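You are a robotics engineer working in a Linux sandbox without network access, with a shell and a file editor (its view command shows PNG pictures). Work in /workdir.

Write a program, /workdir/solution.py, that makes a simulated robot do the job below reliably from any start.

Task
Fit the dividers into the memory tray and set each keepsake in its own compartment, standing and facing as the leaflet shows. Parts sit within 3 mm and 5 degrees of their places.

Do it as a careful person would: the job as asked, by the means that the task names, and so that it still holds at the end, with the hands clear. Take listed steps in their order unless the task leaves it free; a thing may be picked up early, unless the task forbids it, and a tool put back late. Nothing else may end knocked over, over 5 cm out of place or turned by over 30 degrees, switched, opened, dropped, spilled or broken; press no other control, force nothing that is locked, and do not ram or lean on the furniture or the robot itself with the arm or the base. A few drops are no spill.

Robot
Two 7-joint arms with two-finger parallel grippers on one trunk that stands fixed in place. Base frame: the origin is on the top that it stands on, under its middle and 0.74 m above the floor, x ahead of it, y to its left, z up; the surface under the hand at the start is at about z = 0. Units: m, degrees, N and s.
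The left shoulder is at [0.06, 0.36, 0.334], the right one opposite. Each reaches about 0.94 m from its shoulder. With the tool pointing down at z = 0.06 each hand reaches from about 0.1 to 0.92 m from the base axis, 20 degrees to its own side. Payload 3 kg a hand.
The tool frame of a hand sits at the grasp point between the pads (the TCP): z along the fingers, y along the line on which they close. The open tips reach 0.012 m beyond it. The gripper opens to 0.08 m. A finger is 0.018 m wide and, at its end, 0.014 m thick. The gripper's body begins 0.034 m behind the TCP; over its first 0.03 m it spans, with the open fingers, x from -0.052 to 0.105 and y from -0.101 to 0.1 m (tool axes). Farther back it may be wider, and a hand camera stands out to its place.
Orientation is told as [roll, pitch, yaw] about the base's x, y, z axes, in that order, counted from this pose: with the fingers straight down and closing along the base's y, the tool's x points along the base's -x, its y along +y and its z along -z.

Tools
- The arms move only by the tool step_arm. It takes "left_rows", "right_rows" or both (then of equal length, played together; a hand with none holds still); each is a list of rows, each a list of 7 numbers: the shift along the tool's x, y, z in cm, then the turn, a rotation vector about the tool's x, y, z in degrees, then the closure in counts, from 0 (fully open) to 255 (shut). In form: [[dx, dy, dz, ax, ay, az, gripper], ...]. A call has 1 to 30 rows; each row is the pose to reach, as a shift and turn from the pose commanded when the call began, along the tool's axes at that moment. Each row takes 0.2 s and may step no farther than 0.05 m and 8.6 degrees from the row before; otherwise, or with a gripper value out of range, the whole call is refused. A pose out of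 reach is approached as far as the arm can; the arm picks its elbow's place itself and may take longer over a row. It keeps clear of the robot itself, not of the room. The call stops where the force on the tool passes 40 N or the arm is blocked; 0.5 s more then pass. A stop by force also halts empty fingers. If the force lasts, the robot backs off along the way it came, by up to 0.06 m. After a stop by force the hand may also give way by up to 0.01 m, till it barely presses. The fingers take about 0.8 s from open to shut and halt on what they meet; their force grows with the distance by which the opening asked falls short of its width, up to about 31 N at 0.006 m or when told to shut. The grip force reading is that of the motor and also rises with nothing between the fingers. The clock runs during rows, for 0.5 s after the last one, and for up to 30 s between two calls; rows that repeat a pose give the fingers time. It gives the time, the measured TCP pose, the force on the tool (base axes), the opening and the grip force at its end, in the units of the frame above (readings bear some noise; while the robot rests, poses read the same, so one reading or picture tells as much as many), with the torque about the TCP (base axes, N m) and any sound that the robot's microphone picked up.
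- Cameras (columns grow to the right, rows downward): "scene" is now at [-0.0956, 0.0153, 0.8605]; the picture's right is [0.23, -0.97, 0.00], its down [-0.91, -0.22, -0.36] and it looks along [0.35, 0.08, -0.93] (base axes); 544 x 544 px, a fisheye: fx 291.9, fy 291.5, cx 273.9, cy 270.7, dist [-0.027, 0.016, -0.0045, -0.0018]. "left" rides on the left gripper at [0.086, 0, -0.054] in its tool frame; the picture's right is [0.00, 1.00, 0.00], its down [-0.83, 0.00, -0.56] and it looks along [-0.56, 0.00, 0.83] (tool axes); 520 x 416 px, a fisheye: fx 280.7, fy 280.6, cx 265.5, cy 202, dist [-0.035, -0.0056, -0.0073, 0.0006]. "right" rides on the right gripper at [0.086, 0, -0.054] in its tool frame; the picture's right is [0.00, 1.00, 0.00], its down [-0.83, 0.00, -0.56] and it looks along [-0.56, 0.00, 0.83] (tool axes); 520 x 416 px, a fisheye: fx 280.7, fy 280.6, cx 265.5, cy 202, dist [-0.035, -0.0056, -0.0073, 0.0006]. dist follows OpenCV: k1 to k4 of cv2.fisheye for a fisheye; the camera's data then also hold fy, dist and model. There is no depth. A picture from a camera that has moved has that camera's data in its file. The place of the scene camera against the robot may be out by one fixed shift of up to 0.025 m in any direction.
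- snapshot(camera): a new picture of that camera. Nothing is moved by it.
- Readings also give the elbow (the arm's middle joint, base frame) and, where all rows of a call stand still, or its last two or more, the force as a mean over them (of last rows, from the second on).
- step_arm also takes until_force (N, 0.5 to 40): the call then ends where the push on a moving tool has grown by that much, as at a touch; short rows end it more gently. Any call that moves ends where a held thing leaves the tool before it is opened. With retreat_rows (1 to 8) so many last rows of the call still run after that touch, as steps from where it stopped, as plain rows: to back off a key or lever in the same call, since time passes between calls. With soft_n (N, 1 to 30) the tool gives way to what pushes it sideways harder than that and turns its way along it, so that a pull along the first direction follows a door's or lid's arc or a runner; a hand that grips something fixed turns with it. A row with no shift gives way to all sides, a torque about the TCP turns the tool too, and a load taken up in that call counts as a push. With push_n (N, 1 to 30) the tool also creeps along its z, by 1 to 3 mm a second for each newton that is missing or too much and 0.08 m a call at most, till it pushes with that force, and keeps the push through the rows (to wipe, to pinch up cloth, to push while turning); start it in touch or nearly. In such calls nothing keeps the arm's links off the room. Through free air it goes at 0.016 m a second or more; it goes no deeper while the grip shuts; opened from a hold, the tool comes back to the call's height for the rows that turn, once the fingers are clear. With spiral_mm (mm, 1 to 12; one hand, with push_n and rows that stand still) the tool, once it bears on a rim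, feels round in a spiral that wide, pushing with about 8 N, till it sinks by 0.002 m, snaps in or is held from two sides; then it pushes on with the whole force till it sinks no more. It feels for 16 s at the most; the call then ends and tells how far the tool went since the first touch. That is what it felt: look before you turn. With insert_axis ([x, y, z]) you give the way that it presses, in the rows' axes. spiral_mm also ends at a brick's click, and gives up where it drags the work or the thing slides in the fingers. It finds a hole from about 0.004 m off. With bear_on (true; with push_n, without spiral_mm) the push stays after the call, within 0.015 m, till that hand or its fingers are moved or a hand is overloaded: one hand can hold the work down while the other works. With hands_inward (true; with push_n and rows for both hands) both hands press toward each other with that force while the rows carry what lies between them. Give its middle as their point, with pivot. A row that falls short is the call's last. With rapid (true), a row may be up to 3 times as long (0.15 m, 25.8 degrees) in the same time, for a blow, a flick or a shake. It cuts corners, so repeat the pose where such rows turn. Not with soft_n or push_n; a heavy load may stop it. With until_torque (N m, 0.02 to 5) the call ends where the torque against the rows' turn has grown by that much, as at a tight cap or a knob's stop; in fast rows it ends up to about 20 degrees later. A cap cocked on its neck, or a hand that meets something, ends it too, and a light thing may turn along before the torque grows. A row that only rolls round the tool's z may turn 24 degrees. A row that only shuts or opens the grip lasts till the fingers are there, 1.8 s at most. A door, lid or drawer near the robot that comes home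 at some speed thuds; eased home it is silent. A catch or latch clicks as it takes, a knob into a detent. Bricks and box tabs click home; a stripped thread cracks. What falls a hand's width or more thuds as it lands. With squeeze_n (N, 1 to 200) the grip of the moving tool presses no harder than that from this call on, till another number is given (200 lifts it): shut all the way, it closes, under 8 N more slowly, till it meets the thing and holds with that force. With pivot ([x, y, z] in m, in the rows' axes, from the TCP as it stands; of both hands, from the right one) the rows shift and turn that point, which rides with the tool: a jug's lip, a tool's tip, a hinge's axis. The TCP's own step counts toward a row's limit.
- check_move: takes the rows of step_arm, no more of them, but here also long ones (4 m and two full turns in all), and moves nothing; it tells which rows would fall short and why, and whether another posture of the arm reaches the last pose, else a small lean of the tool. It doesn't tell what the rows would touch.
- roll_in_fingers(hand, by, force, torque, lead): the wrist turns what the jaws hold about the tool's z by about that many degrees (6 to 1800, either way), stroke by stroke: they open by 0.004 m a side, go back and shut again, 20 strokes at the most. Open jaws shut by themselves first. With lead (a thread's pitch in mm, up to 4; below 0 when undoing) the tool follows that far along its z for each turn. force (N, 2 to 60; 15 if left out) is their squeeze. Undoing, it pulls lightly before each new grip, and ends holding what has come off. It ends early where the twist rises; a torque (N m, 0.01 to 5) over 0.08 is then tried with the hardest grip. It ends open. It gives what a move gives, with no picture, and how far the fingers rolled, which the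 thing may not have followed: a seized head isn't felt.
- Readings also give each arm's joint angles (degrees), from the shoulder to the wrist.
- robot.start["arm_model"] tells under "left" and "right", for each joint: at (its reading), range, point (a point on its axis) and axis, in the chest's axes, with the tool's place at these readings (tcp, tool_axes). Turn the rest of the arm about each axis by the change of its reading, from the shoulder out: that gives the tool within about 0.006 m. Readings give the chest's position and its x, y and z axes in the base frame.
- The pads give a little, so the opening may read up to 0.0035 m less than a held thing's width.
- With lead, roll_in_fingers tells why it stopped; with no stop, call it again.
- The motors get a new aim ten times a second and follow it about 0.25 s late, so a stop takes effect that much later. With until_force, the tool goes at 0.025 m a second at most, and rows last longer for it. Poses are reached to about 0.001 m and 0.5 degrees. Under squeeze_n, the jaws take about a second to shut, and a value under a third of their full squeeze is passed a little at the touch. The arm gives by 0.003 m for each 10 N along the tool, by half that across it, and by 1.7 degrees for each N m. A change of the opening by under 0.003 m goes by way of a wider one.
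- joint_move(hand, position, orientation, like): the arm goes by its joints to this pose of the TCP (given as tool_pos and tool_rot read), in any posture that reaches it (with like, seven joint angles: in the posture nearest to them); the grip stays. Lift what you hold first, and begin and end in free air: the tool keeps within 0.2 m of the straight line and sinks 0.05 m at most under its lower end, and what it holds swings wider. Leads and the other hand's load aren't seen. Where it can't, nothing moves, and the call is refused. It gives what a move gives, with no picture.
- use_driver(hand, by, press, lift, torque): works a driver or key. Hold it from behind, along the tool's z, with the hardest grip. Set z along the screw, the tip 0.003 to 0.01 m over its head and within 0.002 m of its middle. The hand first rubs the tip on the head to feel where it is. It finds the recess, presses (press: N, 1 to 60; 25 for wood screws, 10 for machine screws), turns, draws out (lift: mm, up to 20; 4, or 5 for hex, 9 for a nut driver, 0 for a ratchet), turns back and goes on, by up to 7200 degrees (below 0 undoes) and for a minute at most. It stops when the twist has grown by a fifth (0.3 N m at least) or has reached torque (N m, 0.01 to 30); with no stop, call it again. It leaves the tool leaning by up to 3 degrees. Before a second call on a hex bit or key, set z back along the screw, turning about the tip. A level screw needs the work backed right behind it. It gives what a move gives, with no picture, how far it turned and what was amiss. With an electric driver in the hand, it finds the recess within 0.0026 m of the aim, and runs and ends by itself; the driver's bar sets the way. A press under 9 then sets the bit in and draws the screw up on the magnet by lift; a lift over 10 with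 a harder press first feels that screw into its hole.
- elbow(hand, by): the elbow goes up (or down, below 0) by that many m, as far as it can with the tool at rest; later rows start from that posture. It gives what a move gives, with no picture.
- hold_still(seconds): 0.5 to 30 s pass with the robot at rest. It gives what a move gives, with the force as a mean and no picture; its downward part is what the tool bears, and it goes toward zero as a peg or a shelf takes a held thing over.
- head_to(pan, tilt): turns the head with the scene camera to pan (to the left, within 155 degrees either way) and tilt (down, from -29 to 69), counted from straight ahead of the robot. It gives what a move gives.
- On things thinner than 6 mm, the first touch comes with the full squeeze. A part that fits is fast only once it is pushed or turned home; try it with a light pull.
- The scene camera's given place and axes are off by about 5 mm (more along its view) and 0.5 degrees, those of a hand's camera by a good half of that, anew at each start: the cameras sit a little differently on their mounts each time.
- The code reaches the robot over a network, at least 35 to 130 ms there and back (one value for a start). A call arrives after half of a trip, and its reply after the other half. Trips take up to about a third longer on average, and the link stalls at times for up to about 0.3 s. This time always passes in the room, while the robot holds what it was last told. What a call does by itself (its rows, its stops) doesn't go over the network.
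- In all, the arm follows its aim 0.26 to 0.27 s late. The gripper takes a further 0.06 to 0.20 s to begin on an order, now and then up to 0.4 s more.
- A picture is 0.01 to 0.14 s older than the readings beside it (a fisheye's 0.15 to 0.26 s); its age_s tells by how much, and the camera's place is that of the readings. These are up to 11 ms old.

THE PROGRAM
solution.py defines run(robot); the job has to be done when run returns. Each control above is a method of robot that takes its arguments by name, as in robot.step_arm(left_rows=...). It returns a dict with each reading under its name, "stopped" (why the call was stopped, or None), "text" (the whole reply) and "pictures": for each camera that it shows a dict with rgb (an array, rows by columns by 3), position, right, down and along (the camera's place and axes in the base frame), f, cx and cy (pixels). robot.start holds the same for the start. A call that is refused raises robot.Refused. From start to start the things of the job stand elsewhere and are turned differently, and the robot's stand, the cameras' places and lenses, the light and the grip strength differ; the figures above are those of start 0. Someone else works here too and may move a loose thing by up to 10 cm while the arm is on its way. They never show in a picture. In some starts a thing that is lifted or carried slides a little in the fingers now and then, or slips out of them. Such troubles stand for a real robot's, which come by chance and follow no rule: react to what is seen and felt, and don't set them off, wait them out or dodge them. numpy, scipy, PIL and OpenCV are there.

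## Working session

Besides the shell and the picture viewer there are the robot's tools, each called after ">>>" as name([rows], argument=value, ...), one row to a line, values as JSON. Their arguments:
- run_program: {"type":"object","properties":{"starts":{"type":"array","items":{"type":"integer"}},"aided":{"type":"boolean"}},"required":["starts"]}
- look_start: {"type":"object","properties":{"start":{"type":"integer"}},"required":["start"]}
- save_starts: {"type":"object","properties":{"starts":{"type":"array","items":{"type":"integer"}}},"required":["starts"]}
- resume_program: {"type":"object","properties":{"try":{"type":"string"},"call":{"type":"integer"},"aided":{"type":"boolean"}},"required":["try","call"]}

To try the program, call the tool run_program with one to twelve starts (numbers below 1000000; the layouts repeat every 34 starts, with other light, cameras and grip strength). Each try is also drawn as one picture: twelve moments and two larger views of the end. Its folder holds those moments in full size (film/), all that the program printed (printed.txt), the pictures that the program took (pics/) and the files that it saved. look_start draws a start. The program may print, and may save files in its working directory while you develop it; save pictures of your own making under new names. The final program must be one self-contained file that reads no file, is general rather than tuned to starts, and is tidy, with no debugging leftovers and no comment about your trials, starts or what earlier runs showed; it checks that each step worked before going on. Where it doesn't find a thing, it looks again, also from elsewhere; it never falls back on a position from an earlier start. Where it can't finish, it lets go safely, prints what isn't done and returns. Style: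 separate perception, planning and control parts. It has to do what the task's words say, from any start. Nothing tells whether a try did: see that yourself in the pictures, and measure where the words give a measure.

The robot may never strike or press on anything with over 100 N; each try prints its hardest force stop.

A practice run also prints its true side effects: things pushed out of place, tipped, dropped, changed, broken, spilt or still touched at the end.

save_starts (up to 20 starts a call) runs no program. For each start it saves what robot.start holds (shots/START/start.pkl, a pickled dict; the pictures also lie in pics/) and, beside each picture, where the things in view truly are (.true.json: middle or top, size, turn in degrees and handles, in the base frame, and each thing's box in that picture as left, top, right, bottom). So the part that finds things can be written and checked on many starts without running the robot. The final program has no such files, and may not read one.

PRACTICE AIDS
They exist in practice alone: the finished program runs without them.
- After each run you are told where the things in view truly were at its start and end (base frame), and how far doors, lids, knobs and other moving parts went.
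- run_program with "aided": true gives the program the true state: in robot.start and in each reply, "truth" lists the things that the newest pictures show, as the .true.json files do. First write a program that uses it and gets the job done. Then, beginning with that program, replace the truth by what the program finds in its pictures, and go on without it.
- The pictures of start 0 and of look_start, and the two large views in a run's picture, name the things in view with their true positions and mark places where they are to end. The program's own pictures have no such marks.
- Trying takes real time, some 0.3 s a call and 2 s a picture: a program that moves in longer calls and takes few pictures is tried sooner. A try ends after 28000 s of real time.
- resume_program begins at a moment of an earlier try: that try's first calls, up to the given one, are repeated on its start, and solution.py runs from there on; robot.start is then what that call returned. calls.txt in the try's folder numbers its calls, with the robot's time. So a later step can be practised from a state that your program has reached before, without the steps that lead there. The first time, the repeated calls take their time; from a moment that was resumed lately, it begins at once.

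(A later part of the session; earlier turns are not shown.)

```bash
cd /workdir; cat src/b_robot.py src/c_perception.py | head -c 29000
```

```text
# ======================================================================================
# The robot's body
# ======================================================================================

SHOULDER = np.array([0.06, -0.36, 0.334])   # of the right arm; the left one is its mirror image
UPPER_ARM, FOREARM, WRIST_TO_TCP = np.array([[0.0825, 0, 0.316], [-0.0825, 0, 0.384], [-0.088, 0, 0.207]])
MIRROR = {"left": np.diag([1.0, -1, 1, 1]), "right": np.eye(4)}
JOINT_LOW = np.array([-164, -99, -164, 6, -164, -33, -209])
JOINT_HIGH = np.array([164, 99, 164, 174, 164, 179, 119])
PARKED = np.array([0.0, -30, 0, 90, 0, 120, 0])
DOWN = pose(rotation=np.diag([-1.0, 1, -1]))   # the tool's axes at roll, pitch and yaw 0
TIP = 0.012                                    # the fingertips' reach beyond the TCP
FULL_OPENING = 0.08

STAND = Solid(("hidden", lathe((51, 0), (51, 43))), ("hidden", box((-46, 33), (-30, 30), (43, 93))),
              ("hidden", box((-105, 73), (-26, 26), (93, 111))),
              ("hidden", np.vstack([prism(circle(20, (0, 0), 8), 111, 112), prism(circle(28, (-150, 0), 8), 780, 781)])),
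              *(("hidden", prism([(x, side * 360 + s * y) for x, y in ((-95, 55), (-40, 95), (90, 95), (135, 40))
                                  for s in (-1, 1)], 0, 25)) for side in (-1, 1)), spacing=6)
FINGERS = {side: Solid(("hidden", box((-9, 9), (0, 14 * side), (-10, 12))),
                       ("hidden", np.vstack([box((-9, 9), (5 * side, 14 * side), (-10,)),
                                             box((-11, 11), (13 * side, 26 * side), (-26, -34))])))
           for side in (-1, 1)}
PALM = Solid(("hidden", box((-24, 24), (-101, 101), (-34, -95))),
             ("hidden", box((-52, 105), (-22, 22), (-42, -95))), spacing=4)

# Balls that cover each link, from the foot to the hand: x, y, z and radius in the link's frame, mm.
LINK_BALLS = [np.array(balls) * MM for balls in (
    [(0, 0, -300, 75), (-75, 0, -290, 95), (0, 0, -240, 68), (0, 0, -175, 62), (0, 0, -110, 64)],
    [(0, -55, 0, 66), (0, 55, 0, 66)],
    [(0, 0, 100, 64), (0, 0, 175, 60), (20, 0, 250, 62), (82, -50, 316, 62), (82, 50, 316, 62)],
    [(-65, 0, 70, 62), (-82, 0, 150, 58)],
    [(0, 0, -170, 62), (0, -65, -90, 45), (0, 65, -90, 45), (0, -65, 0, 58), (0, 65, 0, 58)],
    [(-10, 0, 0, 58), (-88, 0, -30, 55), (-88, 0, 30, 50)],
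    [(0, 0, -130, 48), (0, -65, -130, 30), (0, 65, -130, 30), (45, 0, -85, 20), (85, 0, -62, 30),
     (-33, 0, -66, 27), *((0, y, -62, 30) for y in (-78, -39, 0, 39, 78)), (0, -30, -18, 20), (0, 30, -18, 20)])]
BALL_LINK = np.concatenate([[link] * len(balls) for link, balls in enumerate(LINK_BALLS)])
BALL_RADIUS = np.vstack(LINK_BALLS)[:, 3]
GRIPPER_BALLS = 10   # the last so many cover what PALM and FINGERS describe more closely


def link_frames(hand, joints):
    """The frames of the links that carry balls, the tool last, for one posture or many."""
    q = np.moveaxis(np.asarray(joints, float), -1, 0)
    upper = turn("z", q[0]) @ turn("y", q[1]) @ turn("z", q[2])
    fore = upper @ turn("y", q[3])
    rolled = fore @ turn("z", q[4])
    bent = rolled @ turn("y", q[5])
    elbow = SHOULDER + upper @ UPPER_ARM
    wrist = elbow + fore @ FOREARM
    links = [(np.eye(3), SHOULDER), (turn("z", q[0]), SHOULDER), (upper, SHOULDER), (fore, elbow),
             (rolled, wrist), (bent, wrist), (bent @ turn("z", q[6]), wrist + bent @ WRIST_TO_TCP)]
    frames = np.tile(np.eye(4), (len(links), *q.shape[1:], 1, 1))
    for frame, (axes, origin) in zip(frames, links):
        frame[..., :3, :3], frame[..., :3, 3] = axes, origin
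    return MIRROR[hand] @ frames @ MIRROR[hand]


def tool_at(hand, joints):
    return link_frames(hand, joints)[-1]


def carried(frames, points):
    """The points, given in each of the frames, in the base frame."""
    return points @ np.swapaxes(frames[..., :3, :3], -1, -2) + frames[..., None, :3, 3]


def ball_centres(frames):
    return np.concatenate([carried(frame, balls[:, :3]) for frame, balls in zip(frames, LINK_BALLS)], axis=-2)


def body_balls(joints, looking=None):
    """Centres and radii of balls that cover both arms, but for the hand that is looking."""
    return np.vstack([np.column_stack([ball_centres(link_frames(hand, joints[hand])), BALL_RADIUS + 0.012])
                      [(BALL_LINK < 5) | (hand != looking)] for hand in HANDS])


def postures(hand, tool, margin=4.0):
    """Joint angles that put the tool at this pose, sampled over the last joint."""
    tool = MIRROR[hand] @ tool @ MIRROR[hand]
    q7, branch = np.array(list(product(np.arange(JOINT_LOW[6], JOINT_HIGH[6], 2.0), (-1, 1)))).T
    bent = tool[:3, :3] @ turn("z", -q7)
    wrist = tool[:3, 3] - SHOULDER - bent @ WRIST_TO_TCP
    upper, fore = np.linalg.norm([UPPER_ARM, FOREARM], axis=1)
    straight = np.arctan2(UPPER_ARM[0], UPPER_ARM[2]) - np.arctan2(FOREARM[0], FOREARM[2])
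    with np.errstate(invalid="ignore"):
        q4 = np.degrees(straight + np.arccos(((wrist ** 2).sum(axis=1) - upper ** 2 - fore ** 2)
                                             / (2 * upper * fore)))
        from_fore = turn("y", -q4) @ UPPER_ARM + FOREARM
        from_bent = np.einsum("nji,nj->ni", bent, wrist)
        spread = np.arccos(from_fore[:, 2] / np.hypot(from_bent[:, 0], from_bent[:, 2]))
    q6 = wrap(np.degrees(branch * spread - np.arctan2(from_bent[:, 0], from_bent[:, 2])) - 90) + 90
    unrolled = np.einsum("nij,nj->ni", turn("y", q6), from_bent)
    q5 = wrap(np.degrees(np.arctan2(0, from_fore[:, 0]) - np.arctan2(unrolled[:, 1], unrolled[:, 0])))
    arm = bent @ turn("y", -q6) @ turn("z", -q5) @ turn("y", -q4)
    q1, q3 = np.degrees(np.arctan2([arm[:, 1, 2], arm[:, 2, 1]], [arm[:, 0, 2], -arm[:, 2, 0]]))
    q2 = np.degrees(np.arccos(np.clip(arm[:, 2, 2], -1, 1)))
    joints = np.vstack([np.column_stack([*shoulder, q4, q5, q6, q7])
                        for shoulder in ((q1, q2, q3), (wrap(q1 + 180), -q2, wrap(q3 + 180)))])
    return joints[np.all((joints > JOINT_LOW + margin) & (joints < JOINT_HIGH - margin), axis=1)]
# ======================================================================================
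# Perception
# ======================================================================================

CAMERA_PLACE = np.array([0.086, 0.0, -0.054])   # of a hand camera, in the tool frame
CAMERA_AXIS = np.array([-0.56, 0.0, 0.83])
COLOURS = np.array(list(PAINTS.values()), np.float32)
DARK = 10      # added to colours, so that the grain in dark places doesn't count as a hue
MISFIT = 5.0   # the cost of a colour that a paint does not explain at all

# Spreads (shift in m, turn in rad) that a fit allows about the axes of a frame.
SLIDE_ON_TABLE = np.array([0.02, 0.02, 0, 0, 0, 0.3])
SLIDE_IN_SPACE = np.array([0.02, 0.02, 0.006, 0, 0, 0.02])
SLIDE_IN_FINGERS = np.array([0.0015, 0.0002, 0.004, 0, 0.08, 0.02])
SETTLING = np.array([0.0002, 0.0002, 0.0005, 0, 0.005, 0.006])
MOUNT_SPREAD = np.array([0.003, 0.003, 0.004, 0.006, 0.006, 0.006])

# What each open finger hides, for the finger on either side.
FINGER_OUTLINES = {
    side: Solid(("hidden", box((-10, 10), (-1.5 * side, 15.5 * side), (-14, 13))),
                ("hidden", np.vstack([box((-11, 11), (4 * side, 16 * side), (-8,)),
                                      box((-13, 13), (8 * side, 34 * side), (-26, -40))])), spacing=20)
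    for side in (-1, 1)}


@dataclass
class Table:
    """The mat's extent."""
    low: np.ndarray = field(default_factory=lambda: np.array([-0.1, -1.0]))
    high: np.ndarray = field(default_factory=lambda: np.array([1.0, 1.0]))

    def holds(self, points, margin=0.0):
        flat = np.asarray(points)[..., :2]
        return np.all((flat > self.low + margin) & (flat < self.high - margin), axis=-1)


@dataclass
class Camera:
    """What has been learnt about one camera."""
    mount_error: np.ndarray = field(default_factory=lambda: np.eye(4))
    shift: np.ndarray = field(default_factory=lambda: np.zeros(3))
    tint: np.ndarray = field(default_factory=lambda: np.ones(3))
    calibrated: bool = False


class View:
    """One picture, with the camera's geometry and what the robot hides in it."""

    def __init__(self, picture, camera, table, balls, tool=None, opening=0.0):
        self.rgb = picture["rgb"].astype(np.float32)
        self.camera, self.table, self.balls, self.tool = camera, table, balls, tool
        self.focal = np.array([picture["f"], picture["fy"]])
        self.middle = np.array([picture["cx"], picture["cy"]])
        self.distortion = np.array(picture["dist"])
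        axes = np.column_stack([picture[name] for name in ("right", "down", "along")])
        place = picture["position"] if tool is None else apply(tool, CAMERA_PLACE)
        self.given = pose(place, Rotation.from_matrix(axes).as_matrix())
        self.screens = [(STAND, np.eye(4))]
        if tool is not None:
            self.screens += [(outline, tool @ pose((0, side * opening / 2, 0)))
                             for side, outline in FINGER_OUTLINES.items()]
        self.light = self._measure_light()

    @property
    def frame(self):
        return pose(self.camera.shift) @ self.given @ self.camera.mount_error

    @property
    def origin(self):
        return self.frame[:3, 3]

    def _measure_light(self):
        """The light at each pixel, as told by the mat round it."""
        stride = int(np.clip(0.005 * self.focal[0] / self.origin[2], 2, 8))
        pixels, seen = self.grid(stride), self.rgb[::stride, ::stride]
        red, green, blue = np.moveaxis(seen, -1, 0)
        mat = (blue < 250) & (blue > 1.25 * red) & (green > 1.08 * red) & (blue > 1.05 * green)
        mat &= (self.usable(pixels) & self.table.holds(self.ground(pixels))).reshape(mat.shape)
        if mat.sum() > 150:
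            self.camera.tint = np.median(seen[mat], axis=0) / COLOURS[MAT]
        weight = mat[..., None].astype(np.float32).repeat(3, axis=-1)
        nearby = ((cv2.GaussianBlur(weight * seen, (0, 0), 8) + 0.02 * self.camera.tint * COLOURS[MAT])
                  / (cv2.GaussianBlur(weight, (0, 0), 8) + 0.02))
        even = cv2.medianBlur(np.where(weight > 0, seen, nearby).round().astype(np.uint8), 17)
        return cv2.resize(even, self.rgb.shape[1::-1]).clip(1) / COLOURS[MAT]

    def _stretch(self, angle):
        return 1 + np.polyval([*self.distortion[::-1], 0], angle ** 2)

    def pixel_size(self, point):
        return np.linalg.norm(point - self.origin) / self.focal[0]

    def grid(self, stride):
        rows, columns = np.mgrid[0:self.rgb.shape[0]:stride, 0:self.rgb.shape[1]:stride]
        return np.column_stack([columns.ravel(), rows.ravel()]).astype(float)

    def project(self, points, frame=None):
        local = apply(inverse(self.frame if frame is None else frame), points)
        across = np.hypot(local[..., 0], local[..., 1]) + 1e-12
        angle = np.minimum(np.arctan2(across, local[..., 2]), 1.3)
        return local[..., :2] * (angle * self._stretch(angle) / across)[..., None] * self.focal + self.middle

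    def rays(self, pixels):
        flat = (pixels - self.middle) / self.focal
        angle = radius = np.minimum(np.linalg.norm(flat, axis=-1, keepdims=True), 1.2)
        for _ in range(5):
            angle = radius / self._stretch(angle)
        return np.concatenate([unit(flat) * np.sin(angle), np.cos(angle)], axis=-1) @ self.frame[:3, :3].T

    def ground(self, pixels, height=0.0):
        """Where the pixels' rays come down to a height."""
        rays = self.rays(pixels)
        return self.origin + rays * (height - self.origin[2]) / np.minimum(rays[..., 2:], -1e-3)

    def usable(self, pixels):
        """Which pixels lie in the picture and are not hidden by the robot's body."""
        size = np.array(self.rgb.shape[1::-1])
        good = np.all((pixels > 2) & (pixels < size - 3), axis=-1)
        good &= np.linalg.norm((pixels - self.middle) / self.focal, axis=-1) < 0.93
        rays = self.rays(pixels)
        if self.tool is not None:
            local = rays @ self.tool[:3, :3]
            good &= np.degrees(np.arctan2(-local[:, 0], local[:, 2])) < 70
        offsets = self.balls[:, :3] - self.origin
        along = rays @ offsets.T
        inside = (offsets ** 2).sum(axis=1) - along ** 2 < self.balls[:, 3] ** 2
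        return good & ~np.any(inside & (along > 0), axis=1)

    def colours(self, pixels):
        flat = pixels.reshape(-1, 2).astype(np.float32)
        rows = np.resize(flat, (len(flat) // 1024 + 1, 1024, 2))
        values = cv2.remap(self.rgb, rows, None, cv2.INTER_LINEAR, borderMode=cv2.BORDER_REPLICATE)
        return values.reshape(-1, 3)[:len(flat)].reshape(*pixels.shape[:-1], 3)

    def trace(self, pixels, scene):
        """Distance, paint and normal of what the pixels should show of (solid, pose) pairs."""
        rays, ground = self.rays(pixels), self.ground(pixels)
        depth = np.linalg.norm(ground - self.origin, axis=1)
        paint = np.where(self.table.holds(ground), MAT, HIDDEN)
        normal = np.tile([0.0, 0.0, 1.0], (len(rays), 1))
        for solid, frame in [*scene, *self.screens]:
            distance, face = solid.cast(apply(inverse(frame), self.origin), rays @ frame[:3, :3])
            nearer = distance < depth
            depth[nearer], paint[nearer] = distance[nearer], solid.paints[face[nearer]]
            normal[nearer] = solid.planes[face[nearer], :3] @ frame[:3, :3].T
        return depth, paint, normal

    def paint_costs(self, pixels, paints=slice(None)):
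        """How badly each paint, lit more or less, explains each pixel's colour."""
        colours = self.colours(pixels)
        columns, rows = np.clip(pixels.astype(int), 0, np.array(self.rgb.shape[1::-1]) - 1).T
        lit = COLOURS[paints] * self.light[rows, columns, None]
        weighted = lit * np.where(colours < 250, 1, 0.02)[:, None]
        gain = (np.einsum("npc,nc->np", weighted, colours) + 1) / (np.einsum("npc,npc->np", weighted, lit) + 1)
        hue = np.linalg.norm(colours[:, None] - np.minimum(gain[..., None] * lit, 255), axis=-1)
        hue /= 3 + 0.05 * np.linalg.norm(colours, axis=-1, keepdims=True)
        is_mat = np.arange(len(COLOURS))[paints] == MAT
        shade = np.where(is_mat, np.log(gain) / np.where(gain > 1, 0.18, 0.4), np.log(gain / 0.9) / 0.6)
        return np.minimum(((hue * np.where(is_mat, 1.8, 1)) ** 2 + shade ** 2) / 2, MISFIT)


class Patch:
    """The part of a view round a point, as evidence for each paint against the known scene."""

    def __init__(self, view, centre, radius, grain, reach, scene):
        self.view, self.step = view, max(grain, 0.7 * view.pixel_size(centre))
        steepness = max(-unit(centre - view.origin)[2], 0.45)
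        self.margin = int(np.ceil(reach / self.step))
        half = int(np.ceil(radius / steepness / self.step)) + self.margin
        self.size = 2 * half + 1
        ticks = np.arange(-half, half + 1) * self.step
        points = centre + np.stack(np.meshgrid(ticks, ticks, [0.0], indexing="ij"), axis=-1).reshape(-1, 3)
        pixels = view.project(points)
        self.rays = unit(points - view.origin)
        self.depth, behind, _ = view.trace(pixels, scene)
        costs = view.paint_costs(pixels)
        self.evidence = (costs[np.arange(len(costs)), behind][:, None] - costs).astype(np.float32)
        self.usable = view.usable(pixels) & (behind != HIDDEN)
        self.evidence[~self.usable] = 0

    def render(self, solid, frame):
        """The paint that the solid would show in each cell; -1 where it doesn't show."""
        distance, face = solid.cast(apply(inverse(frame), self.view.origin), self.rays @ frame[:3, :3])
        return np.where(distance < self.depth + 1e-5, solid.paints[face], -1), np.isfinite(distance)

    def judge(self, solid, frame):
        paint, outline = self.render(solid, frame)
        cells = np.flatnonzero((paint >= 0) & self.usable)
        total = float(self.evidence[cells, paint[cells]].sum())
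        return Sighting(frame, total * self.step ** 2, total / max(len(cells), 1),
                        len(cells) / max(outline.sum(), 1))

    def slide(self, solid, frame):
        """The best sighting of the solid when it is shifted over the table."""
        shape, inner = (self.size, self.size), slice(self.margin, self.size - self.margin)
        paint = self.render(solid, frame)[0].reshape(shape)[inner, inner]
        scores = np.zeros((2 * self.margin + 1,) * 2, np.float32)
        for index in np.unique(paint[paint >= 0]):
            scores += cv2.matchTemplate(self.evidence[:, index].reshape(shape),
                                        (paint == index).astype(np.float32), cv2.TM_CCORR)
        cell = np.array(np.unravel_index(scores.argmax(), scores.shape)) - self.margin
        return scores.max(), pose((*cell * self.step, 0)) @ frame

    def best(self, solid, frames):
        _, frame = max((self.slide(solid, frame) for frame in frames), key=lambda found: found[0])
        return self.judge(solid, frame)


@dataclass
class Sighting:
    pose: np.ndarray
    evidence: float      # summed over the area
    clarity: float       # evidence for each cell, up to MISFIT
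    visible: float       # the share of the thing that is in sight
    edge_share: float = 0.0   # the share of its edges that lie where they should


def hue_of(colours):
    logs = np.log(colours + DARK)
    return logs - logs.mean(axis=-1, keepdims=True)


class Outline:
    """The edges of a solid that a view should show, and what should lie on either side of each."""

    def __init__(self, view, solid, frame, scene):
        points = apply(frame, solid.edge_points)
        pixels = view.project(points)
        along = unit(view.project(points + 1e-4 * solid.edge_tangents @ frame[:3, :3].T) - pixels)
        across = along[:, ::-1] * [1, -1]
        kept = np.flatnonzero(view.usable(pixels))
        probes = pixels[kept] + np.array([-1.0, 0.0, 1.0])[:, None, None] * across[kept]
        depth, paint, normal = (values.reshape(3, len(kept), *values.shape[1:])
                                for values in view.trace(probes.reshape(-1, 2), [(solid, frame), *scene]))
        looks = COLOURS[paint] * (0.6 + 0.4 * normal[..., 2:])
        flush = (np.sum(normal[0] * normal[2], axis=1) > 0.99) & (np.abs(depth[0] - depth[2]) < 3 * MM)
        creased = (normal[::2, :, 2].max(axis=0) > 0.5) & (np.sum(normal[0] * normal[2], axis=1) < 0.5)
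        gap = depth - np.linalg.norm(points[kept] - view.origin, axis=1)
        shows = ((gap[1] > -0.5 * MM) & (np.abs(gap).min(axis=0) < 2 * MM) & np.all(paint != HIDDEN, axis=0)
                 & ((paint[0] != paint[2]) | creased))
        self.view, self.index = view, kept[shows]
        self.points, self.along, self.across = solid.edge_points[self.index], along[self.index], across[self.index]
        self.hues = hue_of(COLOURS[paint[::2, shows]] * view.camera.tint)
        self.contrast = np.log((looks[2] + DARK) / (looks[0] + DARK))[shows]
        self.reversed_weight = np.where(flush, 0, 0.6)[shows]   # shadows can reverse a step, but not a print's

    def _colours(self, pixels):
        return np.mean([self.view.colours(pixels + side * self.along) for side in (-0.8, 0.8)], axis=0)

    def likeness(self, pixels):
        """From 0 to 1, how much the picture looks like each edge at pixels given for it."""
        sides = np.array([self._colours(pixels + side * self.across) for side in (-1.3, 1.3)])
        step = np.log((sides[1] + DARK) / (sides[0] + DARK))
        amiss = sum(np.sum((hue_of(colours) - hue) ** 2, axis=-1) for colours, hue in zip(sides, self.hues))
        sense = np.where(np.sum(step * self.contrast, axis=-1) > 0, 1, self.reversed_weight)
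        size = np.linalg.norm(step, axis=-1)
        return size / (size + 0.3) * sense / np.sqrt(1 + amiss / 0.05)

    def support(self, frames):
        """The mean likeness of the edges for each of these poses of the solid."""
        return self.likeness(self.view.project(carried(frames, self.points))).sum(axis=-1) / max(len(self.index), 1)

    def match(self, frame, reach):
        """Looks across each edge; gives where it lies in the picture, and whether it was found."""
        pixels = self.view.project(apply(frame, self.points))
        offsets = np.arange(-np.ceil(reach) - 1, np.ceil(reach) + 1.1, 0.5)
        profile = self._colours(pixels + offsets[:, None, None] * self.across)
        slope = np.linalg.norm(profile[2:] - profile[:-2], axis=-1)
        before, peak, after, offsets = slope[:-2], slope[1:-1], slope[2:], offsets[2:-2, None]
        merit = (self.likeness(pixels + offsets[..., None] * self.across) * np.exp(-0.5 * (offsets / reach) ** 2)
                 * ((peak >= before) & (peak > after) & (peak > 3)))
        exact = offsets + (before - after) / (4 * np.minimum(before - 2 * peak + after, -1e-6))
        shift = np.take_along_axis(exact, merit.argmax(axis=0)[None], axis=0)[0]
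        return pixels + shift[:, None] * self.across, merit.max(axis=0) > 0.08


def twists(vectors):
    frames = np.tile(np.eye(4), (len(vectors), 1, 1))
    frames[:, :3, :3], frames[:, :3, 3] = Rotation.from_rotvec(vectors[:, 3:]).as_matrix(), vectors[:, :3]
    return frames


def vote(view, solid, frame, scene, spread, axes=np.eye(4), pivot=None):
    """The pose, within about the spread along the axes, whose edges the view supports best."""
    outline = Outline(view, solid, frame, scene)
    pivot = pose(apply(frame, solid.centre) if pivot is None else pivot, axes[:3, :3])
    random, best = np.random.default_rng(0), np.zeros((1, 6))
    for scale in (1, 0.3, 0.12):
        tried = np.vstack([best, best[np.arange(500) % len(best)] + scale * random.normal(size=(500, 6)) * (spread > 0)])
        frames = pivot @ twists(tried * spread) @ inverse(pivot) @ frame
        order = np.argsort(0.004 * np.linalg.norm(tried, axis=1) - outline.support(frames))
        best = tried[order[:10]]
    return frames[order[0]]


def fit_edges(views, solid, frame, scene, spread=SLIDE_ON_TABLE, axes=np.eye(4),
              reaches=(6, 4, 2.5, 2), calibrate=False, bias=None):
    """Moves the solid, by about the spread along the axes, till its edges lie on the views'.

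    With calibrate, the camera's mount is fitted too. The bias tells how many pixels off each
    edge is known to lie. Gives the pose and the share of edges that fit.
    """
    camera = views[0].camera
    pivot = pose(apply(frame, solid.centre), axes[:3, :3])
    spreads = np.concatenate([spread, MOUNT_SPREAD * calibrate])
    free = np.flatnonzero(spreads)
    bias = np.zeros(len(solid.edge_points)) if bias is None else bias

    def unpack(values):
        full = np.zeros(12)
        full[free] = values * spreads[free]
        mount = twist(full[6:]) if calibrate else camera.mount_error
        return pivot @ twist(full[:6]) @ inverse(pivot) @ frame, mount

    def residuals(values, matches):
        placed, mount = unpack(values)
        misses = []
        for outline, pixels, found in matches:
            shown = outline.view.project(apply(placed, outline.points), pose(camera.shift) @ outline.view.given @ mount)
            misses.append((np.sum((shown - pixels) * outline.across, axis=1) + bias[outline.index])[found])
        return np.concatenate([*misses, values])

    values = np.zeros(len(free))
    for reach in reaches:
        placed, camera.mount_error = unpack(values)
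        outlines = [Outline(view, solid, placed, scene) for view in views]
        matches = [(outline, *outline.match(placed, reach)) for outline in outlines]
        result = least_squares(residuals, values, args=(matches,), loss="cauchy", f_scale=reach / 4, max_nfev=15)
        values = result.x
    placed, camera.mount_error = unpack(values)
    sought = sum(len(outline.index) for outline in outlines)
    return placed, np.sum(np.abs(result.fun[:-len(free)]) < 1) / max(sought, 1)


def search(view, solid, frames, scene, reach):
    """The best sighting of the solid near any of these poses, which lie at one place."""
    return Patch(view, apply(frames[0], solid.centre), solid.radius, solid.grain, reach, scene).best(solid, frames)


def sharpen(view, solid, frame, scene):
    """Refines the pose of a standing solid by its edges."""
    slack = max(1.5 * solid.grain, view.pixel_size(frame[:3, 3]))
    frame = vote(view, solid, frame, scene, np.array([slack, slack, 0, 0, 0, slack / solid.radius]))
    frame, share = fit_edges([view], solid, frame, scene, reaches=(3, 2, 2))
    sharp = Patch(view, apply(frame, solid.centre), solid.radius, solid.grain, 0, scene).judge(solid, frame)
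    sharp.edge_share = share
    return sharp


class Held:
    """A thing in the fingers. Its edges as they looked when it was gripped show how it has slid since."""

    def __init__(self, view, solid, frame, scene):
        self.solid, self.pose = solid, inverse(view.tool) @ frame
        outline = Outline(view, solid, frame, scene)
        pixels, found = outline.match(frame, 2)
        misses = np.sum((pixels - view.project(apply(frame, outline.points))) * outline.across, axis=1)
        self.bias = np.zeros(len(solid.edge_points))
        self.bias[outline.index] = misses * found

    def measure(self, view, scene):
        """The thing's pose in the tool's frame, and the share of its edges that lie so."""
        tool, solid = view.tool, self.solid
        frame = tool @ self.pose
        stay = fit_edges([view], solid, frame, scene, SETTLING, tool, (2, 2), bias=self.bias)
        voted = vote(view, solid, frame, scene, SLIDE_IN_FINGERS, tool, tool[:3, 3])
        slid = fit_edges([view], solid, voted, scene, 2 * SETTLING, tool, (3, 2, 2), bias=self.bias)
        self.dbg = stay, slid, voted  # dbg
        frame, share = slid if slid[1] > stay[1] + 0.06 else stay
        return inverse(tool) @ frame, share


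def find_spots(view, scene, height=0.012):
    """The middles of spots on the table that are neither mat nor explained by the scene."""
    stride = 1 if view.tool is None else 2
    pixels, shape = view.grid(stride), view.rgb[::stride, ::stride].shape[:2]
    ground = view.ground(pixels, height)
    odd = view.table.holds(view.ground(pixels), 0.015) & (-view.rays(pixels)[:, 2] > 0.45)
    odd[odd] = view.paint_costs(pixels[odd], [MAT])[:, 0] > 0.7 * MISFIT
    known = np.zeros_like(odd)
    known[odd] = ~view.usable(pixels[odd]) | (view.trace(pixels[odd], scene)[1] != MAT)
    odd = odd.reshape(shape) & ~ndimage.binary_dilation(known.reshape(shape), iterations=2)
    labels, count = ndimage.label(ndimage.binary_opening(ndimage.binary_closing(odd), np.ones((2, 2))))
    spots = []
    for label in 1 + np.flatnonzero(np.bincount(labels.ravel(), minlength=count + 1)[1:] >= 12):
        points = ground[labels.ravel() == label]
        if len(points) * (stride * view.pixel_size(points.mean(axis=0))) ** 2 > 1.2e-4:
            spots.append(points.mean(axis=0))
    return spots


def measure_table(view):
    """The extent of the mat in a picture from the head."""
    pixels = view.grid(2)
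    shape = view.rgb[::2, ::2].shape[:2]
    mat = (view.paint_costs(pixels, [MAT])[:, 0] < 3) & view.usable(pixels)
    mat[mat] = view.trace(pixels[mat], [])[1] == MAT
    labels, _ = ndimage.label(ndimage.binary_opening(mat.reshape(shape)))
    areas = np.bincount(labels.ravel())
    points = view.ground(pixels[(labels.ravel() > 0) & (areas[labels.ravel()] > 150)])
    return Table(*np.percentile(points[:, :2], [0.1, 99.9], axis=0))


class Scene:
    """Where the things are believed to be, and the ways to find that out from a view."""

    def __init__(self):
        self.table = Table()
        self.tray, self.holder = Thing("tray", TRAY), Thing("holder", HOLDER, 180)
        self.leaflet = Thing("leaflet", LEAFLET)
        self.parts = leaflet_steps()

    def solids(self, *without):
        return [(thing.solid, thing.pose) for thing in (self.tray, self.holder, self.leaflet, *self.parts)
                if thing.pose is not None and thing not in without]

    def target(self, part):
        return self.tray.pose @ part.place

    def loose(self):
        """The keepsakes that are not in their places yet."""
        return [part for part in self.parts if not part.fitted and not part.is_divider]

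    def in_tray(self, point, margin=0.0):
        return np.all(np.abs(apply(inverse(self.tray.pose), point)[:2]) < TRAY.high[:2] - margin)

    def sweep(self, view, thing, centre, reach, yaws):
        """The best sighting of the thing, standing on the table within reach of a point."""
        others = self.solids(thing)
        sighting = search(view, thing.solid, [flat_pose(*centre[:2], yaw) for yaw in yaws], others, reach)
        x, y, yaw = *sighting.pose[:2, 3], yaw_of(sighting.pose)
        return search(view, thing.solid, [flat_pose(x, y, yaw + more) for more in range(-6, 7, 2)],
                      others, thing.solid.radius / 3)

    def find_furniture(self, view):
        """Finds the leaflet, the tray and the holder in a picture from the head."""
  
```

```bash
cd /workdir; cat src/b_robot.py src/c_perception.py | tail -c +29001; cat src/d_planning.py
```

```text
      for thing in (self.leaflet, self.tray, self.holder):
            thing.pose = None
        middle = (self.table.low + self.table.high) / 2
        tray = self.sweep(view, self.tray, middle, 0.5, range(0, 360, 8))
        self.tray.pose = sharpen(view, TRAY, tray.pose, self.solids()).pose
        back = self.table.high[0] - LEAFLET.high[1]
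        self.leaflet.pose = max((self.sweep(view, self.leaflet, (back, y), 0.1, (-100, -90, -80))
                                 for y in np.arange(self.table.low[1] + 0.25, self.table.high[1] - 0.1, 0.2)),
                                key=lambda sighting: sighting.evidence).pose
        holder = self.sweep(view, Thing("holder", LOADED_HOLDER), middle, 0.6, range(0, 180, 8))
        self.holder.pose = sharpen(view, LOADED_HOLDER, holder.pose, self.solids()).pose

    def find_dividers(self, view):
        """Tells the long dividers in the holder from the short ones."""
        def length_gain(seat):
            patch = Patch(view, apply(seat, LONG_DIVIDER.centre), 0.05, 0.0028, 0.09, self.solids(*dividers))
            return patch.judge(LONG_DIVIDER, seat).evidence - patch.judge(SHORT_DIVIDER, seat).evidence

        dividers = [part for part in self.parts if part.is_divider]
        seats = [self.holder.pose @ flat_pose(0, y * MM, 0, GROOVE_FLOOR * MM) for y in GROOVES]
        for divider, seat in zip(dividers, sorted(seats, key=length_gain, reverse=True)):
            divider.pose = seat

    def align_head(self, view):
        """Corrects the place of the head's camera by the tray, as the hands have measured it."""
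        for _ in range(2):
            seen = self.sweep(view, self.tray, self.tray.pose[:3, 3], 0.04, [yaw_of(self.tray.pose)]).pose
            seen, _ = fit_edges([view], TRAY, seen, self.solids(self.tray), SLIDE_IN_SPACE, reaches=(3, 2, 2))
            view.camera.shift += self.tray.pose[:3, 3] - seen[:3, 3]

    def survey(self, view):
        """Names the spots on the table, and so finds the loose keepsakes that the view shows."""
        loose = self.loose()
        others = self.solids(*loose)
        sightings = []
        for spot in find_spots(view, others):
            patch = Patch(view, spot, 0.034, 0.0019, 0.014, others)
            sightings.append([patch.best(part.solid, [flat_pose(*spot[:2], yaw) for yaw in range(0, part.period, 24)])
                              for part in loose])
        if sightings:
            evidence = np.array([[max(sighting.evidence, 0) for sighting in row] for row in sightings])
            for row, column in zip(*linear_sum_assignment(evidence, maximize=True)):
                if sightings[row][column].clarity > 0.15:
                    loose[column].pose = sightings[row][column].pose


# ======================================================================================
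# Planning
# ======================================================================================

HOVER = 0.075       # over a grip or a place: the hand's camera has it in the middle of its picture
HEADROOM = 0.06     # all that lies on the table is lower than this
WALL_GAP = 0.14     # walls may stand this near to the mat
BODY_GAP = 0.035    # kept from the robot's own body, of which BODY_SLACK may be given up at a stop
BODY_SLACK = 0.025
WORK_CENTRE = np.array([0.35, 0.0, 0.0])
PICK_GAP, RELEASE_GAP = 0.008, 0.002   # between each open finger and the thing
JOINT_WEIGHT = np.array([1.5, 1.5, 1, 1, 0.7, 0.7, 0.3]) / 180


def other(hand):
    return HANDS[1 - HANDS.index(hand)]


def effort(start, goal):
    return np.linalg.norm((goal - start) * JOINT_WEIGHT, axis=-1)


def distances(a, b):
    """From each point of one set to each of another."""
    squares = (a ** 2).sum(axis=-1)[..., None] + (b ** 2).sum(axis=-1)[..., None, :] - 2 * a @ np.swapaxes(b, -1, -2)
    return np.sqrt(squares.clip(0))


class Space:
    """The room that one arm has, with the other arm at rest and perhaps a load in the hand."""

    def __init__(self, scene, hand, other_joints=PARKED, load=None):
        self.scene, self.hand = scene, hand
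        self.other = ball_centres(link_frames(other(hand), other_joints))
        self.loaded = load is not None
        self.points = np.vstack([(0, 0, TIP), *([load] if self.loaded else [])])
        self.radii = np.concatenate([BALL_RADIUS, np.full(len(self.points), 0.004)])
        self.links = np.concatenate([BALL_LINK, np.full(len(self.points), 6)])
        self.gripper = np.arange(len(self.radii)) >= len(BALL_RADIUS) - GRIPPER_BALLS

    def gaps(self, joints, low=False):
        """Gaps to each kind of obstacle in each posture, that to the robot's body first.

        A low gripper is among the things on the table, where hand_gap checks it instead.
        """
        frames = link_frames(self.hand, joints)
        centres = np.concatenate([ball_centres(frames), carried(frames[-1], self.points)], axis=1)
        x, y, z = np.moveaxis(centres, -1, 0)
        near, far = self.scene.table.low - WALL_GAP, self.scene.table.high + WALL_GAP
        inner = self.links < 4
        own = distances(centres, centres[:, inner]) - self.radii[inner]
        own[:, self.links[:, None] - self.links[inner] < 3] = 1
        column = np.where(self.links > 3, own[..., self.links[inner] < 2].min(axis=-1), 1)
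        body = np.minimum((distances(centres, self.other) - BALL_RADIUS).min(axis=-1), column)
        fixed = [body - BODY_GAP, own.min(axis=-1), np.min([far[0] - x, far[1] - y, y - near[1]], axis=0)]
        loose = [z - HEADROOM, STAND.distance(centres) - 0.005]
        deep = (z - self.radii < HEADROOM) & ~self.gripper & (self.links > 1)
        if low and deep.any():
            loose[0][deep] = np.min([z[deep], *(solid.distance(apply(inverse(frame), centres[deep]))
                                                for solid, frame in self.scene.solids())], axis=0) - 0.005
        if self.scene.leaflet.pose is not None:
            loose.append(LEAFLET.distance(apply(inverse(self.scene.leaflet.pose), centres)) - 0.012)
        moving = self.links > 1
        gaps = [(gap - self.radii)[:, moving].min(axis=1) for gap in fixed]
        gaps += [(gap - self.radii)[:, moving & ~(self.gripper & low)].min(axis=1) for gap in loose]
        return np.array([*gaps, *([-frames[-1][:, 2, 2] - 0.4] * self.loaded)]).T

    def options(self, tool, low=False):
        """Clear postures for a pose of the tool, and how awkward each is."""
        joints = postures(self.hand, tool)
        room = np.minimum(joints - JOINT_LOW, JOINT_HIGH - joints)
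        costs = (3 * np.exp(-room / 12).sum(axis=1) + (np.abs(joints[:, [2, 4]]) / 110).sum(axis=1) ** 2
                 + np.maximum(np.abs(joints[:, 0]) - 90, 0) / 45 + np.exp((35 - joints[:, 3]) / 12))
        best = np.argsort(costs)[:100:2]
        if not len(best):
            return joints, costs
        gaps = self.gaps(joints[best], low)
        clear = (gaps[:, 0] > -BODY_SLACK) & (gaps[:, 1:].min(axis=1) > 0)
        return joints[best][clear], costs[best][clear] + 1.2 * np.exp(-gaps[clear].min(axis=1) / 0.015)

    def hovering(self, hover, lows, low_costs):
        """The cost and the posture of hovering such that one of the low postures is near."""
        highs, high_costs = self.options(hover)
        change = np.abs(lows[:, None] - highs).max(axis=-1)
        costs = np.where(change < 40, (low_costs[:, None] + high_costs) / 2 + change / 60, np.inf).min(axis=0)
        return (costs.min(), highs[costs.argmin()]) if np.isfinite(costs).any() else (np.inf, None)

    def path(self, start, goal):
        """Postures between which the joints can move evenly, from start to goal; None if there are none."""
        least = np.minimum(self.gaps(np.array([start, goal])).min(axis=0), 0) - 1e-6

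        def free(a, b):
            return np.all(self.gaps(np.linspace(a, b, 2 + int(np.abs(b - a).max() / 3))) >= least)

        if free(start, goal):
            return [goal]
        random = np.random.default_rng(0)
        nodes = random.uniform([-150, -80, -60, 50, -30, -15, -200], [150, 60, 60, 165, 30, 15, 110], (560, 7))
        nodes[:, 5] += 180 - nodes[:, 1] - nodes[:, 3]
        nodes[:200] = np.linspace(start, goal, 200) + random.normal(0, 16, (200, 7))
        nodes[200:260] = np.repeat([start, goal], 30, axis=0) + random.normal(0, 8, (60, 7))
        for end, rise, inward in product((start, goal), (0.06, 0.14, 0.22), (0, 0.1)):
            tool = tool_at(self.hand, end)
            above = postures(self.hand, raised(pose(inward * unit(WORK_CENTRE - tool[:3, 3]) * [1, 1, 0]) @ tool, rise))
            nodes = np.vstack([nodes, above[np.argsort(effort(end, above))[:12:4]]])
        nodes = nodes[np.all((nodes > JOINT_LOW + 8) & (nodes < JOINT_HIGH - 8), axis=1)]
        nodes = np.vstack([start, goal, nodes[self.gaps(nodes).min(axis=1) > 0.005]])
        lengths = effort(nodes[:, None], nodes) ** 1.3 + 0.15
        known_free = set()
        for _ in range(600):
            distance, previous = dijkstra(lengths, indices=1, return_predecessors=True)
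            if np.isinf(distance[0]):
                break
            route = [0]
            while route[-1] != 1:
                route.append(previous[route[-1]])
            for edge in zip(route, route[1:]):
                if edge not in known_free and not free(*nodes[list(edge)]):
                    lengths[edge] = lengths[edge[::-1]] = 0
                    break
                known_free.add(edge)
            else:
                return list(nodes[route[1:]])
        return None


def gap_between(pieces, obstacles, enough=0.02):
    """The least gap between two lists of (solid, pose) pairs."""
    gap = enough
    for (piece, frame), (solid, place) in product(pieces, obstacles):
        if np.linalg.norm(frame[:3, 3] - place[:3, 3]) > piece.reach + solid.reach + gap:
            continue
        relative = inverse(place) @ frame
        corners = apply(relative, piece.corners)
        if np.all(corners.min(axis=0) < solid.high + gap) and np.all(corners.max(axis=0) > solid.low - gap):
            for body, points in ((solid, apply(relative, piece.edge_points)),
                                 (piece, apply(inverse(relative), solid.edge_points))):
                close = np.all((points > body.low - gap) & (points < body.high + gap), axis=1)
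                gap = body.distance(points[close]).min(initial=gap)
    return gap


def hand_gap(tool, opening, obstacles):
    """How far the fingers and the palm are from the table, the stand and (solid, pose) pairs."""
    pieces = [(PALM, tool), *((finger, tool @ pose((0, side * opening / 2, 0))) for side, finger in FINGERS.items())]
    lowest = min(apply(frame, piece.corners)[:, 2].min() for piece, frame in pieces)
    return gap_between(pieces, [*obstacles, (STAND, np.eye(4))], min(lowest, 0.02))


def hold_of(grip, lean=0):
    """The tool's pose in the frame of the thing that it holds."""
    return flat_pose(grip.x * MM, grip.y * MM, grip.angle, grip.tips * MM + TIP) @ DOWN @ pose(rotation=turn("y", lean))


def rough_grips(part):
    """Grips off the middle or askew, which will do to fetch a thing out of a corner."""
    grips = []
    for grip, askew, slide in product(part.grips, (0, -15, 15, -30, 30), (0, 8)):
        axes = turn("z", grip.angle + askew)
        across = (part.solid.corners / MM - (grip.x, grip.y, 0)) @ axes[:, 1]
        x, y, _ = (grip.x, grip.y, 0) + axes @ (slide, (across.max() + across.min()) / 2, 0)
        grips.append(Grip(np.ptp(across), min(grip.tips, part.solid.high[2] / MM - 7), grip.angle + askew, x, y,
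                          grip.cost + abs(askew) / 15 + slide / 8))
    return grips


def load_of(solid, held):
    """Points that outline a held solid, in the tool's frame."""
    return apply(held, np.vstack([solid.corners[::max(len(solid.corners) // 8, 1)],
                                  np.linspace(solid.low, solid.high, 9)]))


def viewpoint(point, distance, yaw, lean=0):
    """A pose of the tool from which its camera looks at a point."""
    axes = turn("z", yaw) @ DOWN[:3, :3] @ turn("y", lean)
    return pose(point - axes @ (CAMERA_PLACE + distance * CAMERA_AXIS), axes)


@dataclass
class Stop:
    """One end of a transfer: the thing's pose there, and the tool's pose and posture over it."""
    cost: float
    frame: np.ndarray
    hover: np.ndarray
    joints: np.ndarray
    opening: float
    lift: float = 0.0    # how far over its place the thing is let go, for the fingers to have room


@dataclass
class Transfer:
    cost: float
    part: Part
    hand: str
    grip: Grip
    hold: np.ndarray
    pick: Stop
    place: Stop
    final: bool = True


class Planner:
    """Chooses the hand, the grip and the postures for moving a part."""

    def __init__(self, scene):
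        self.scene = scene
        self.refused = []    # (hand, tool pose) that the robot would not reach

    def _stop(self, part, hand, hold, frame, opening, room, lift=0.0):
        """The stop with the handiest hover from which the way down is clear, or None."""
        tool, obstacles = raised(frame @ hold, lift), self.scene.solids(part)
        if any(hand == which and np.all(np.less(difference(tool, known), (0.025, 12))) for which, known in self.refused):
            return None
        space = Space(self.scene, hand, load=load_of(part.solid, inverse(hold)))
        lows = space.options(tool, low=True)
        if not len(lows[0]):
            return None
        gate = raised(frame @ hold, self.gate_height(part, frame, hold))
        back, inward = -tool[:3, 2] * [1, 1, 0], unit((WORK_CENTRE - tool[:3, 3]) * [1, 1, 0])
        for aside in (0, 0.04, 0.08):
            hover = pose(HOVER * back + aside * inward) @ raised(frame @ hold, HOVER)
            cost, joints = space.hovering(hover, *lows)
            if joints is not None:
                way = [pose(share * (hover - gate)[:3, 3]) @ gate for share in (0, 0.2, 0.4, 0.7)]
                least = min(min(hand_gap(step, opening, obstacles), self.load_gap(part, step @ inverse(hold)))
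                            for step in way)
                if least > 1.5 * MM:
                    cost += aside / 0.06 + 2 * np.exp(-min(room, least) / 0.003) + lift / 0.008
                    return Stop(cost, frame, hover, joints, opening, lift)
        return None

    def load_gap(self, part, frame):
        return gap_between([(part.solid, frame)], [*self.scene.solids(part), (STAND, np.eye(4))], 0.01)

    def gate_height(self, part, frame, hold):
        """How far to rise straight up for the fingers to clear the thing, or the thing its surroundings."""
        height = apply(frame, part.solid.corners)[:, 2].max() - (frame @ hold)[2, 3] + TIP + 0.009
        in_tray = self.scene.in_tray(frame[:3, 3], -part.solid.radius / 2)
        return max(height, (RIM + 8) * MM - frame[2, 3]) if in_tray else height

    def pick_stop(self, part, hand, grip, hold, frame):
        for gap in (PICK_GAP, PICK_GAP / 2):
            opening = grip.width * MM + 2 * gap
            room = hand_gap(frame @ hold, opening, self.scene.solids(part))
            if room > 1.5 * MM:
                return self._stop(part, hand, hold, frame, opening, room * gap / PICK_GAP)
        return None

    def place_stop(self, part, hand, grip, hold, frame):
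        opening = grip.width * MM + 2 * RELEASE_GAP
        lift, room = self.release_lift(part, frame @ hold, opening)
        return None if lift is None else self._stop(part, hand, hold, frame, opening, room + 0.002, lift)

    def release_lift(self, part, tool, opening):
        """How far the tool must stay over a pose for the fingers to open there, and their room then."""
        lift, obstacles = 0.0, self.scene.solids(part)
        while lift < (0.001 if part.is_divider else 0.022):
            room = hand_gap(raised(tool, lift), opening, obstacles)
            if room > 1.0 * MM:
                return lift, room
            lift += max(1.05 * MM - room, 1.0 * MM)
        return None, 0.0

    def transfers(self, part, origin, destinations, grips, leans, bound=np.inf):
        """The best way to move the part from one pose to any of some others, if it costs less than the bound."""
        best = None
        for grip, lean, hand in sorted(product(grips, leans, HANDS), key=lambda way: way[0].cost + abs(way[1]) / 15):
            hold, base = hold_of(grip, lean), grip.cost + abs(lean) / 15
            if base + 1.5 > bound:
                break
            picks = [stop for frame in part.alike(origin) if (stop := self.pick_stop(part, hand, grip, hold, frame))
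                     and base + stop.cost < bound]
            places = [stop for frame in (destinations if picks else ())
                      if (stop := self.place_stop(part, hand, grip, hold, frame))]
            for pick, place in product(picks, places):
                cost = base + pick.cost + place.cost + effort(pick.joints, place.joints)
                if cost < bound:
                    best, bound = Transfer(cost, part, hand, grip, hold, pick, place), cost
        return best

    def free_spots(self, part):
        """Places on the table with room round them, the handiest first."""
        points = np.array(list(product(np.arange(0.14, 0.56, 0.04), np.arange(-0.4, 0.41, 0.04), [0.01])))
        room = np.min([solid.distance(apply(inverse(frame), points))
                       for solid, frame in [*self.scene.solids(part), (STAND, np.eye(4))]], axis=0)
        good = (room > part.solid.radius + 0.025) & self.scene.table.holds(points, 0.06)
        awkward = np.linalg.norm(points - WORK_CENTRE, axis=1) - 2 * np.minimum(room, part.solid.radius + 0.06)
        return points[good][np.argsort(awkward[good])]

    def direct(self, part, origin):
        targets = part.alike(self.scene.target(part))
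        upright = self.transfers(part, origin, targets, part.grips, (0,))
        if upright and upright.cost < 9:
            return upright
        return self.transfers(part, origin, targets, part.grips, (-15, 15, -30, 30),
                              upright.cost if upright else np.inf) or upright

    def staging(self, part, bound=np.inf):
        """A transfer to a free spot from which the part can go straight to its place."""
        for grips in (part.grips, rough_grips(part)):
            for spot in self.free_spots(part)[::3][:4]:
                frames = [flat_pose(*spot[:2], yaw) for yaw in range(0, 360, 45)]
                move = self.transfers(part, part.pose, frames, grips, (0, -20, 20, -33, 33, 44, 50, 55), bound)
                if move is None:
                    break
                if self.direct(part, move.place.frame):
                    return replace(move, final=False)
        return None

    def next_move(self, part):
        """A transfer of the part to its place, or else to a better spot, or else of a neighbour out of its way."""
        direct = self.direct(part, part.pose)
        if direct and (direct.cost < 15 or part.is_divider):
            return direct
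        move = self.staging(part, direct.cost - 3 if direct else np.inf) or direct
        neighbours = {np.linalg.norm(loose.pose[:3, 3] - part.pose[:3, 3]): loose for loose in self.scene.loose()
                      if loose is not part and loose.pose is not None}
        for distance in sorted(neighbours):
            if move is None and distance < 0.16:
                move = self.staging(neighbours[distance])
        return move

    def viewing(self, hand, tools, start):
        """The handiest of these poses of the tool with its posture, as (cost, pose, posture)."""
        best = np.inf, None, None
        for tool in tools:
            joints, costs = Space(self.scene, hand).options(tool)
            if len(joints):
                costs = costs + effort(start, joints)
                best = min(best, (costs.min(), tool, joints[costs.argmin()]), key=lambda option: option[0])
        return best
```

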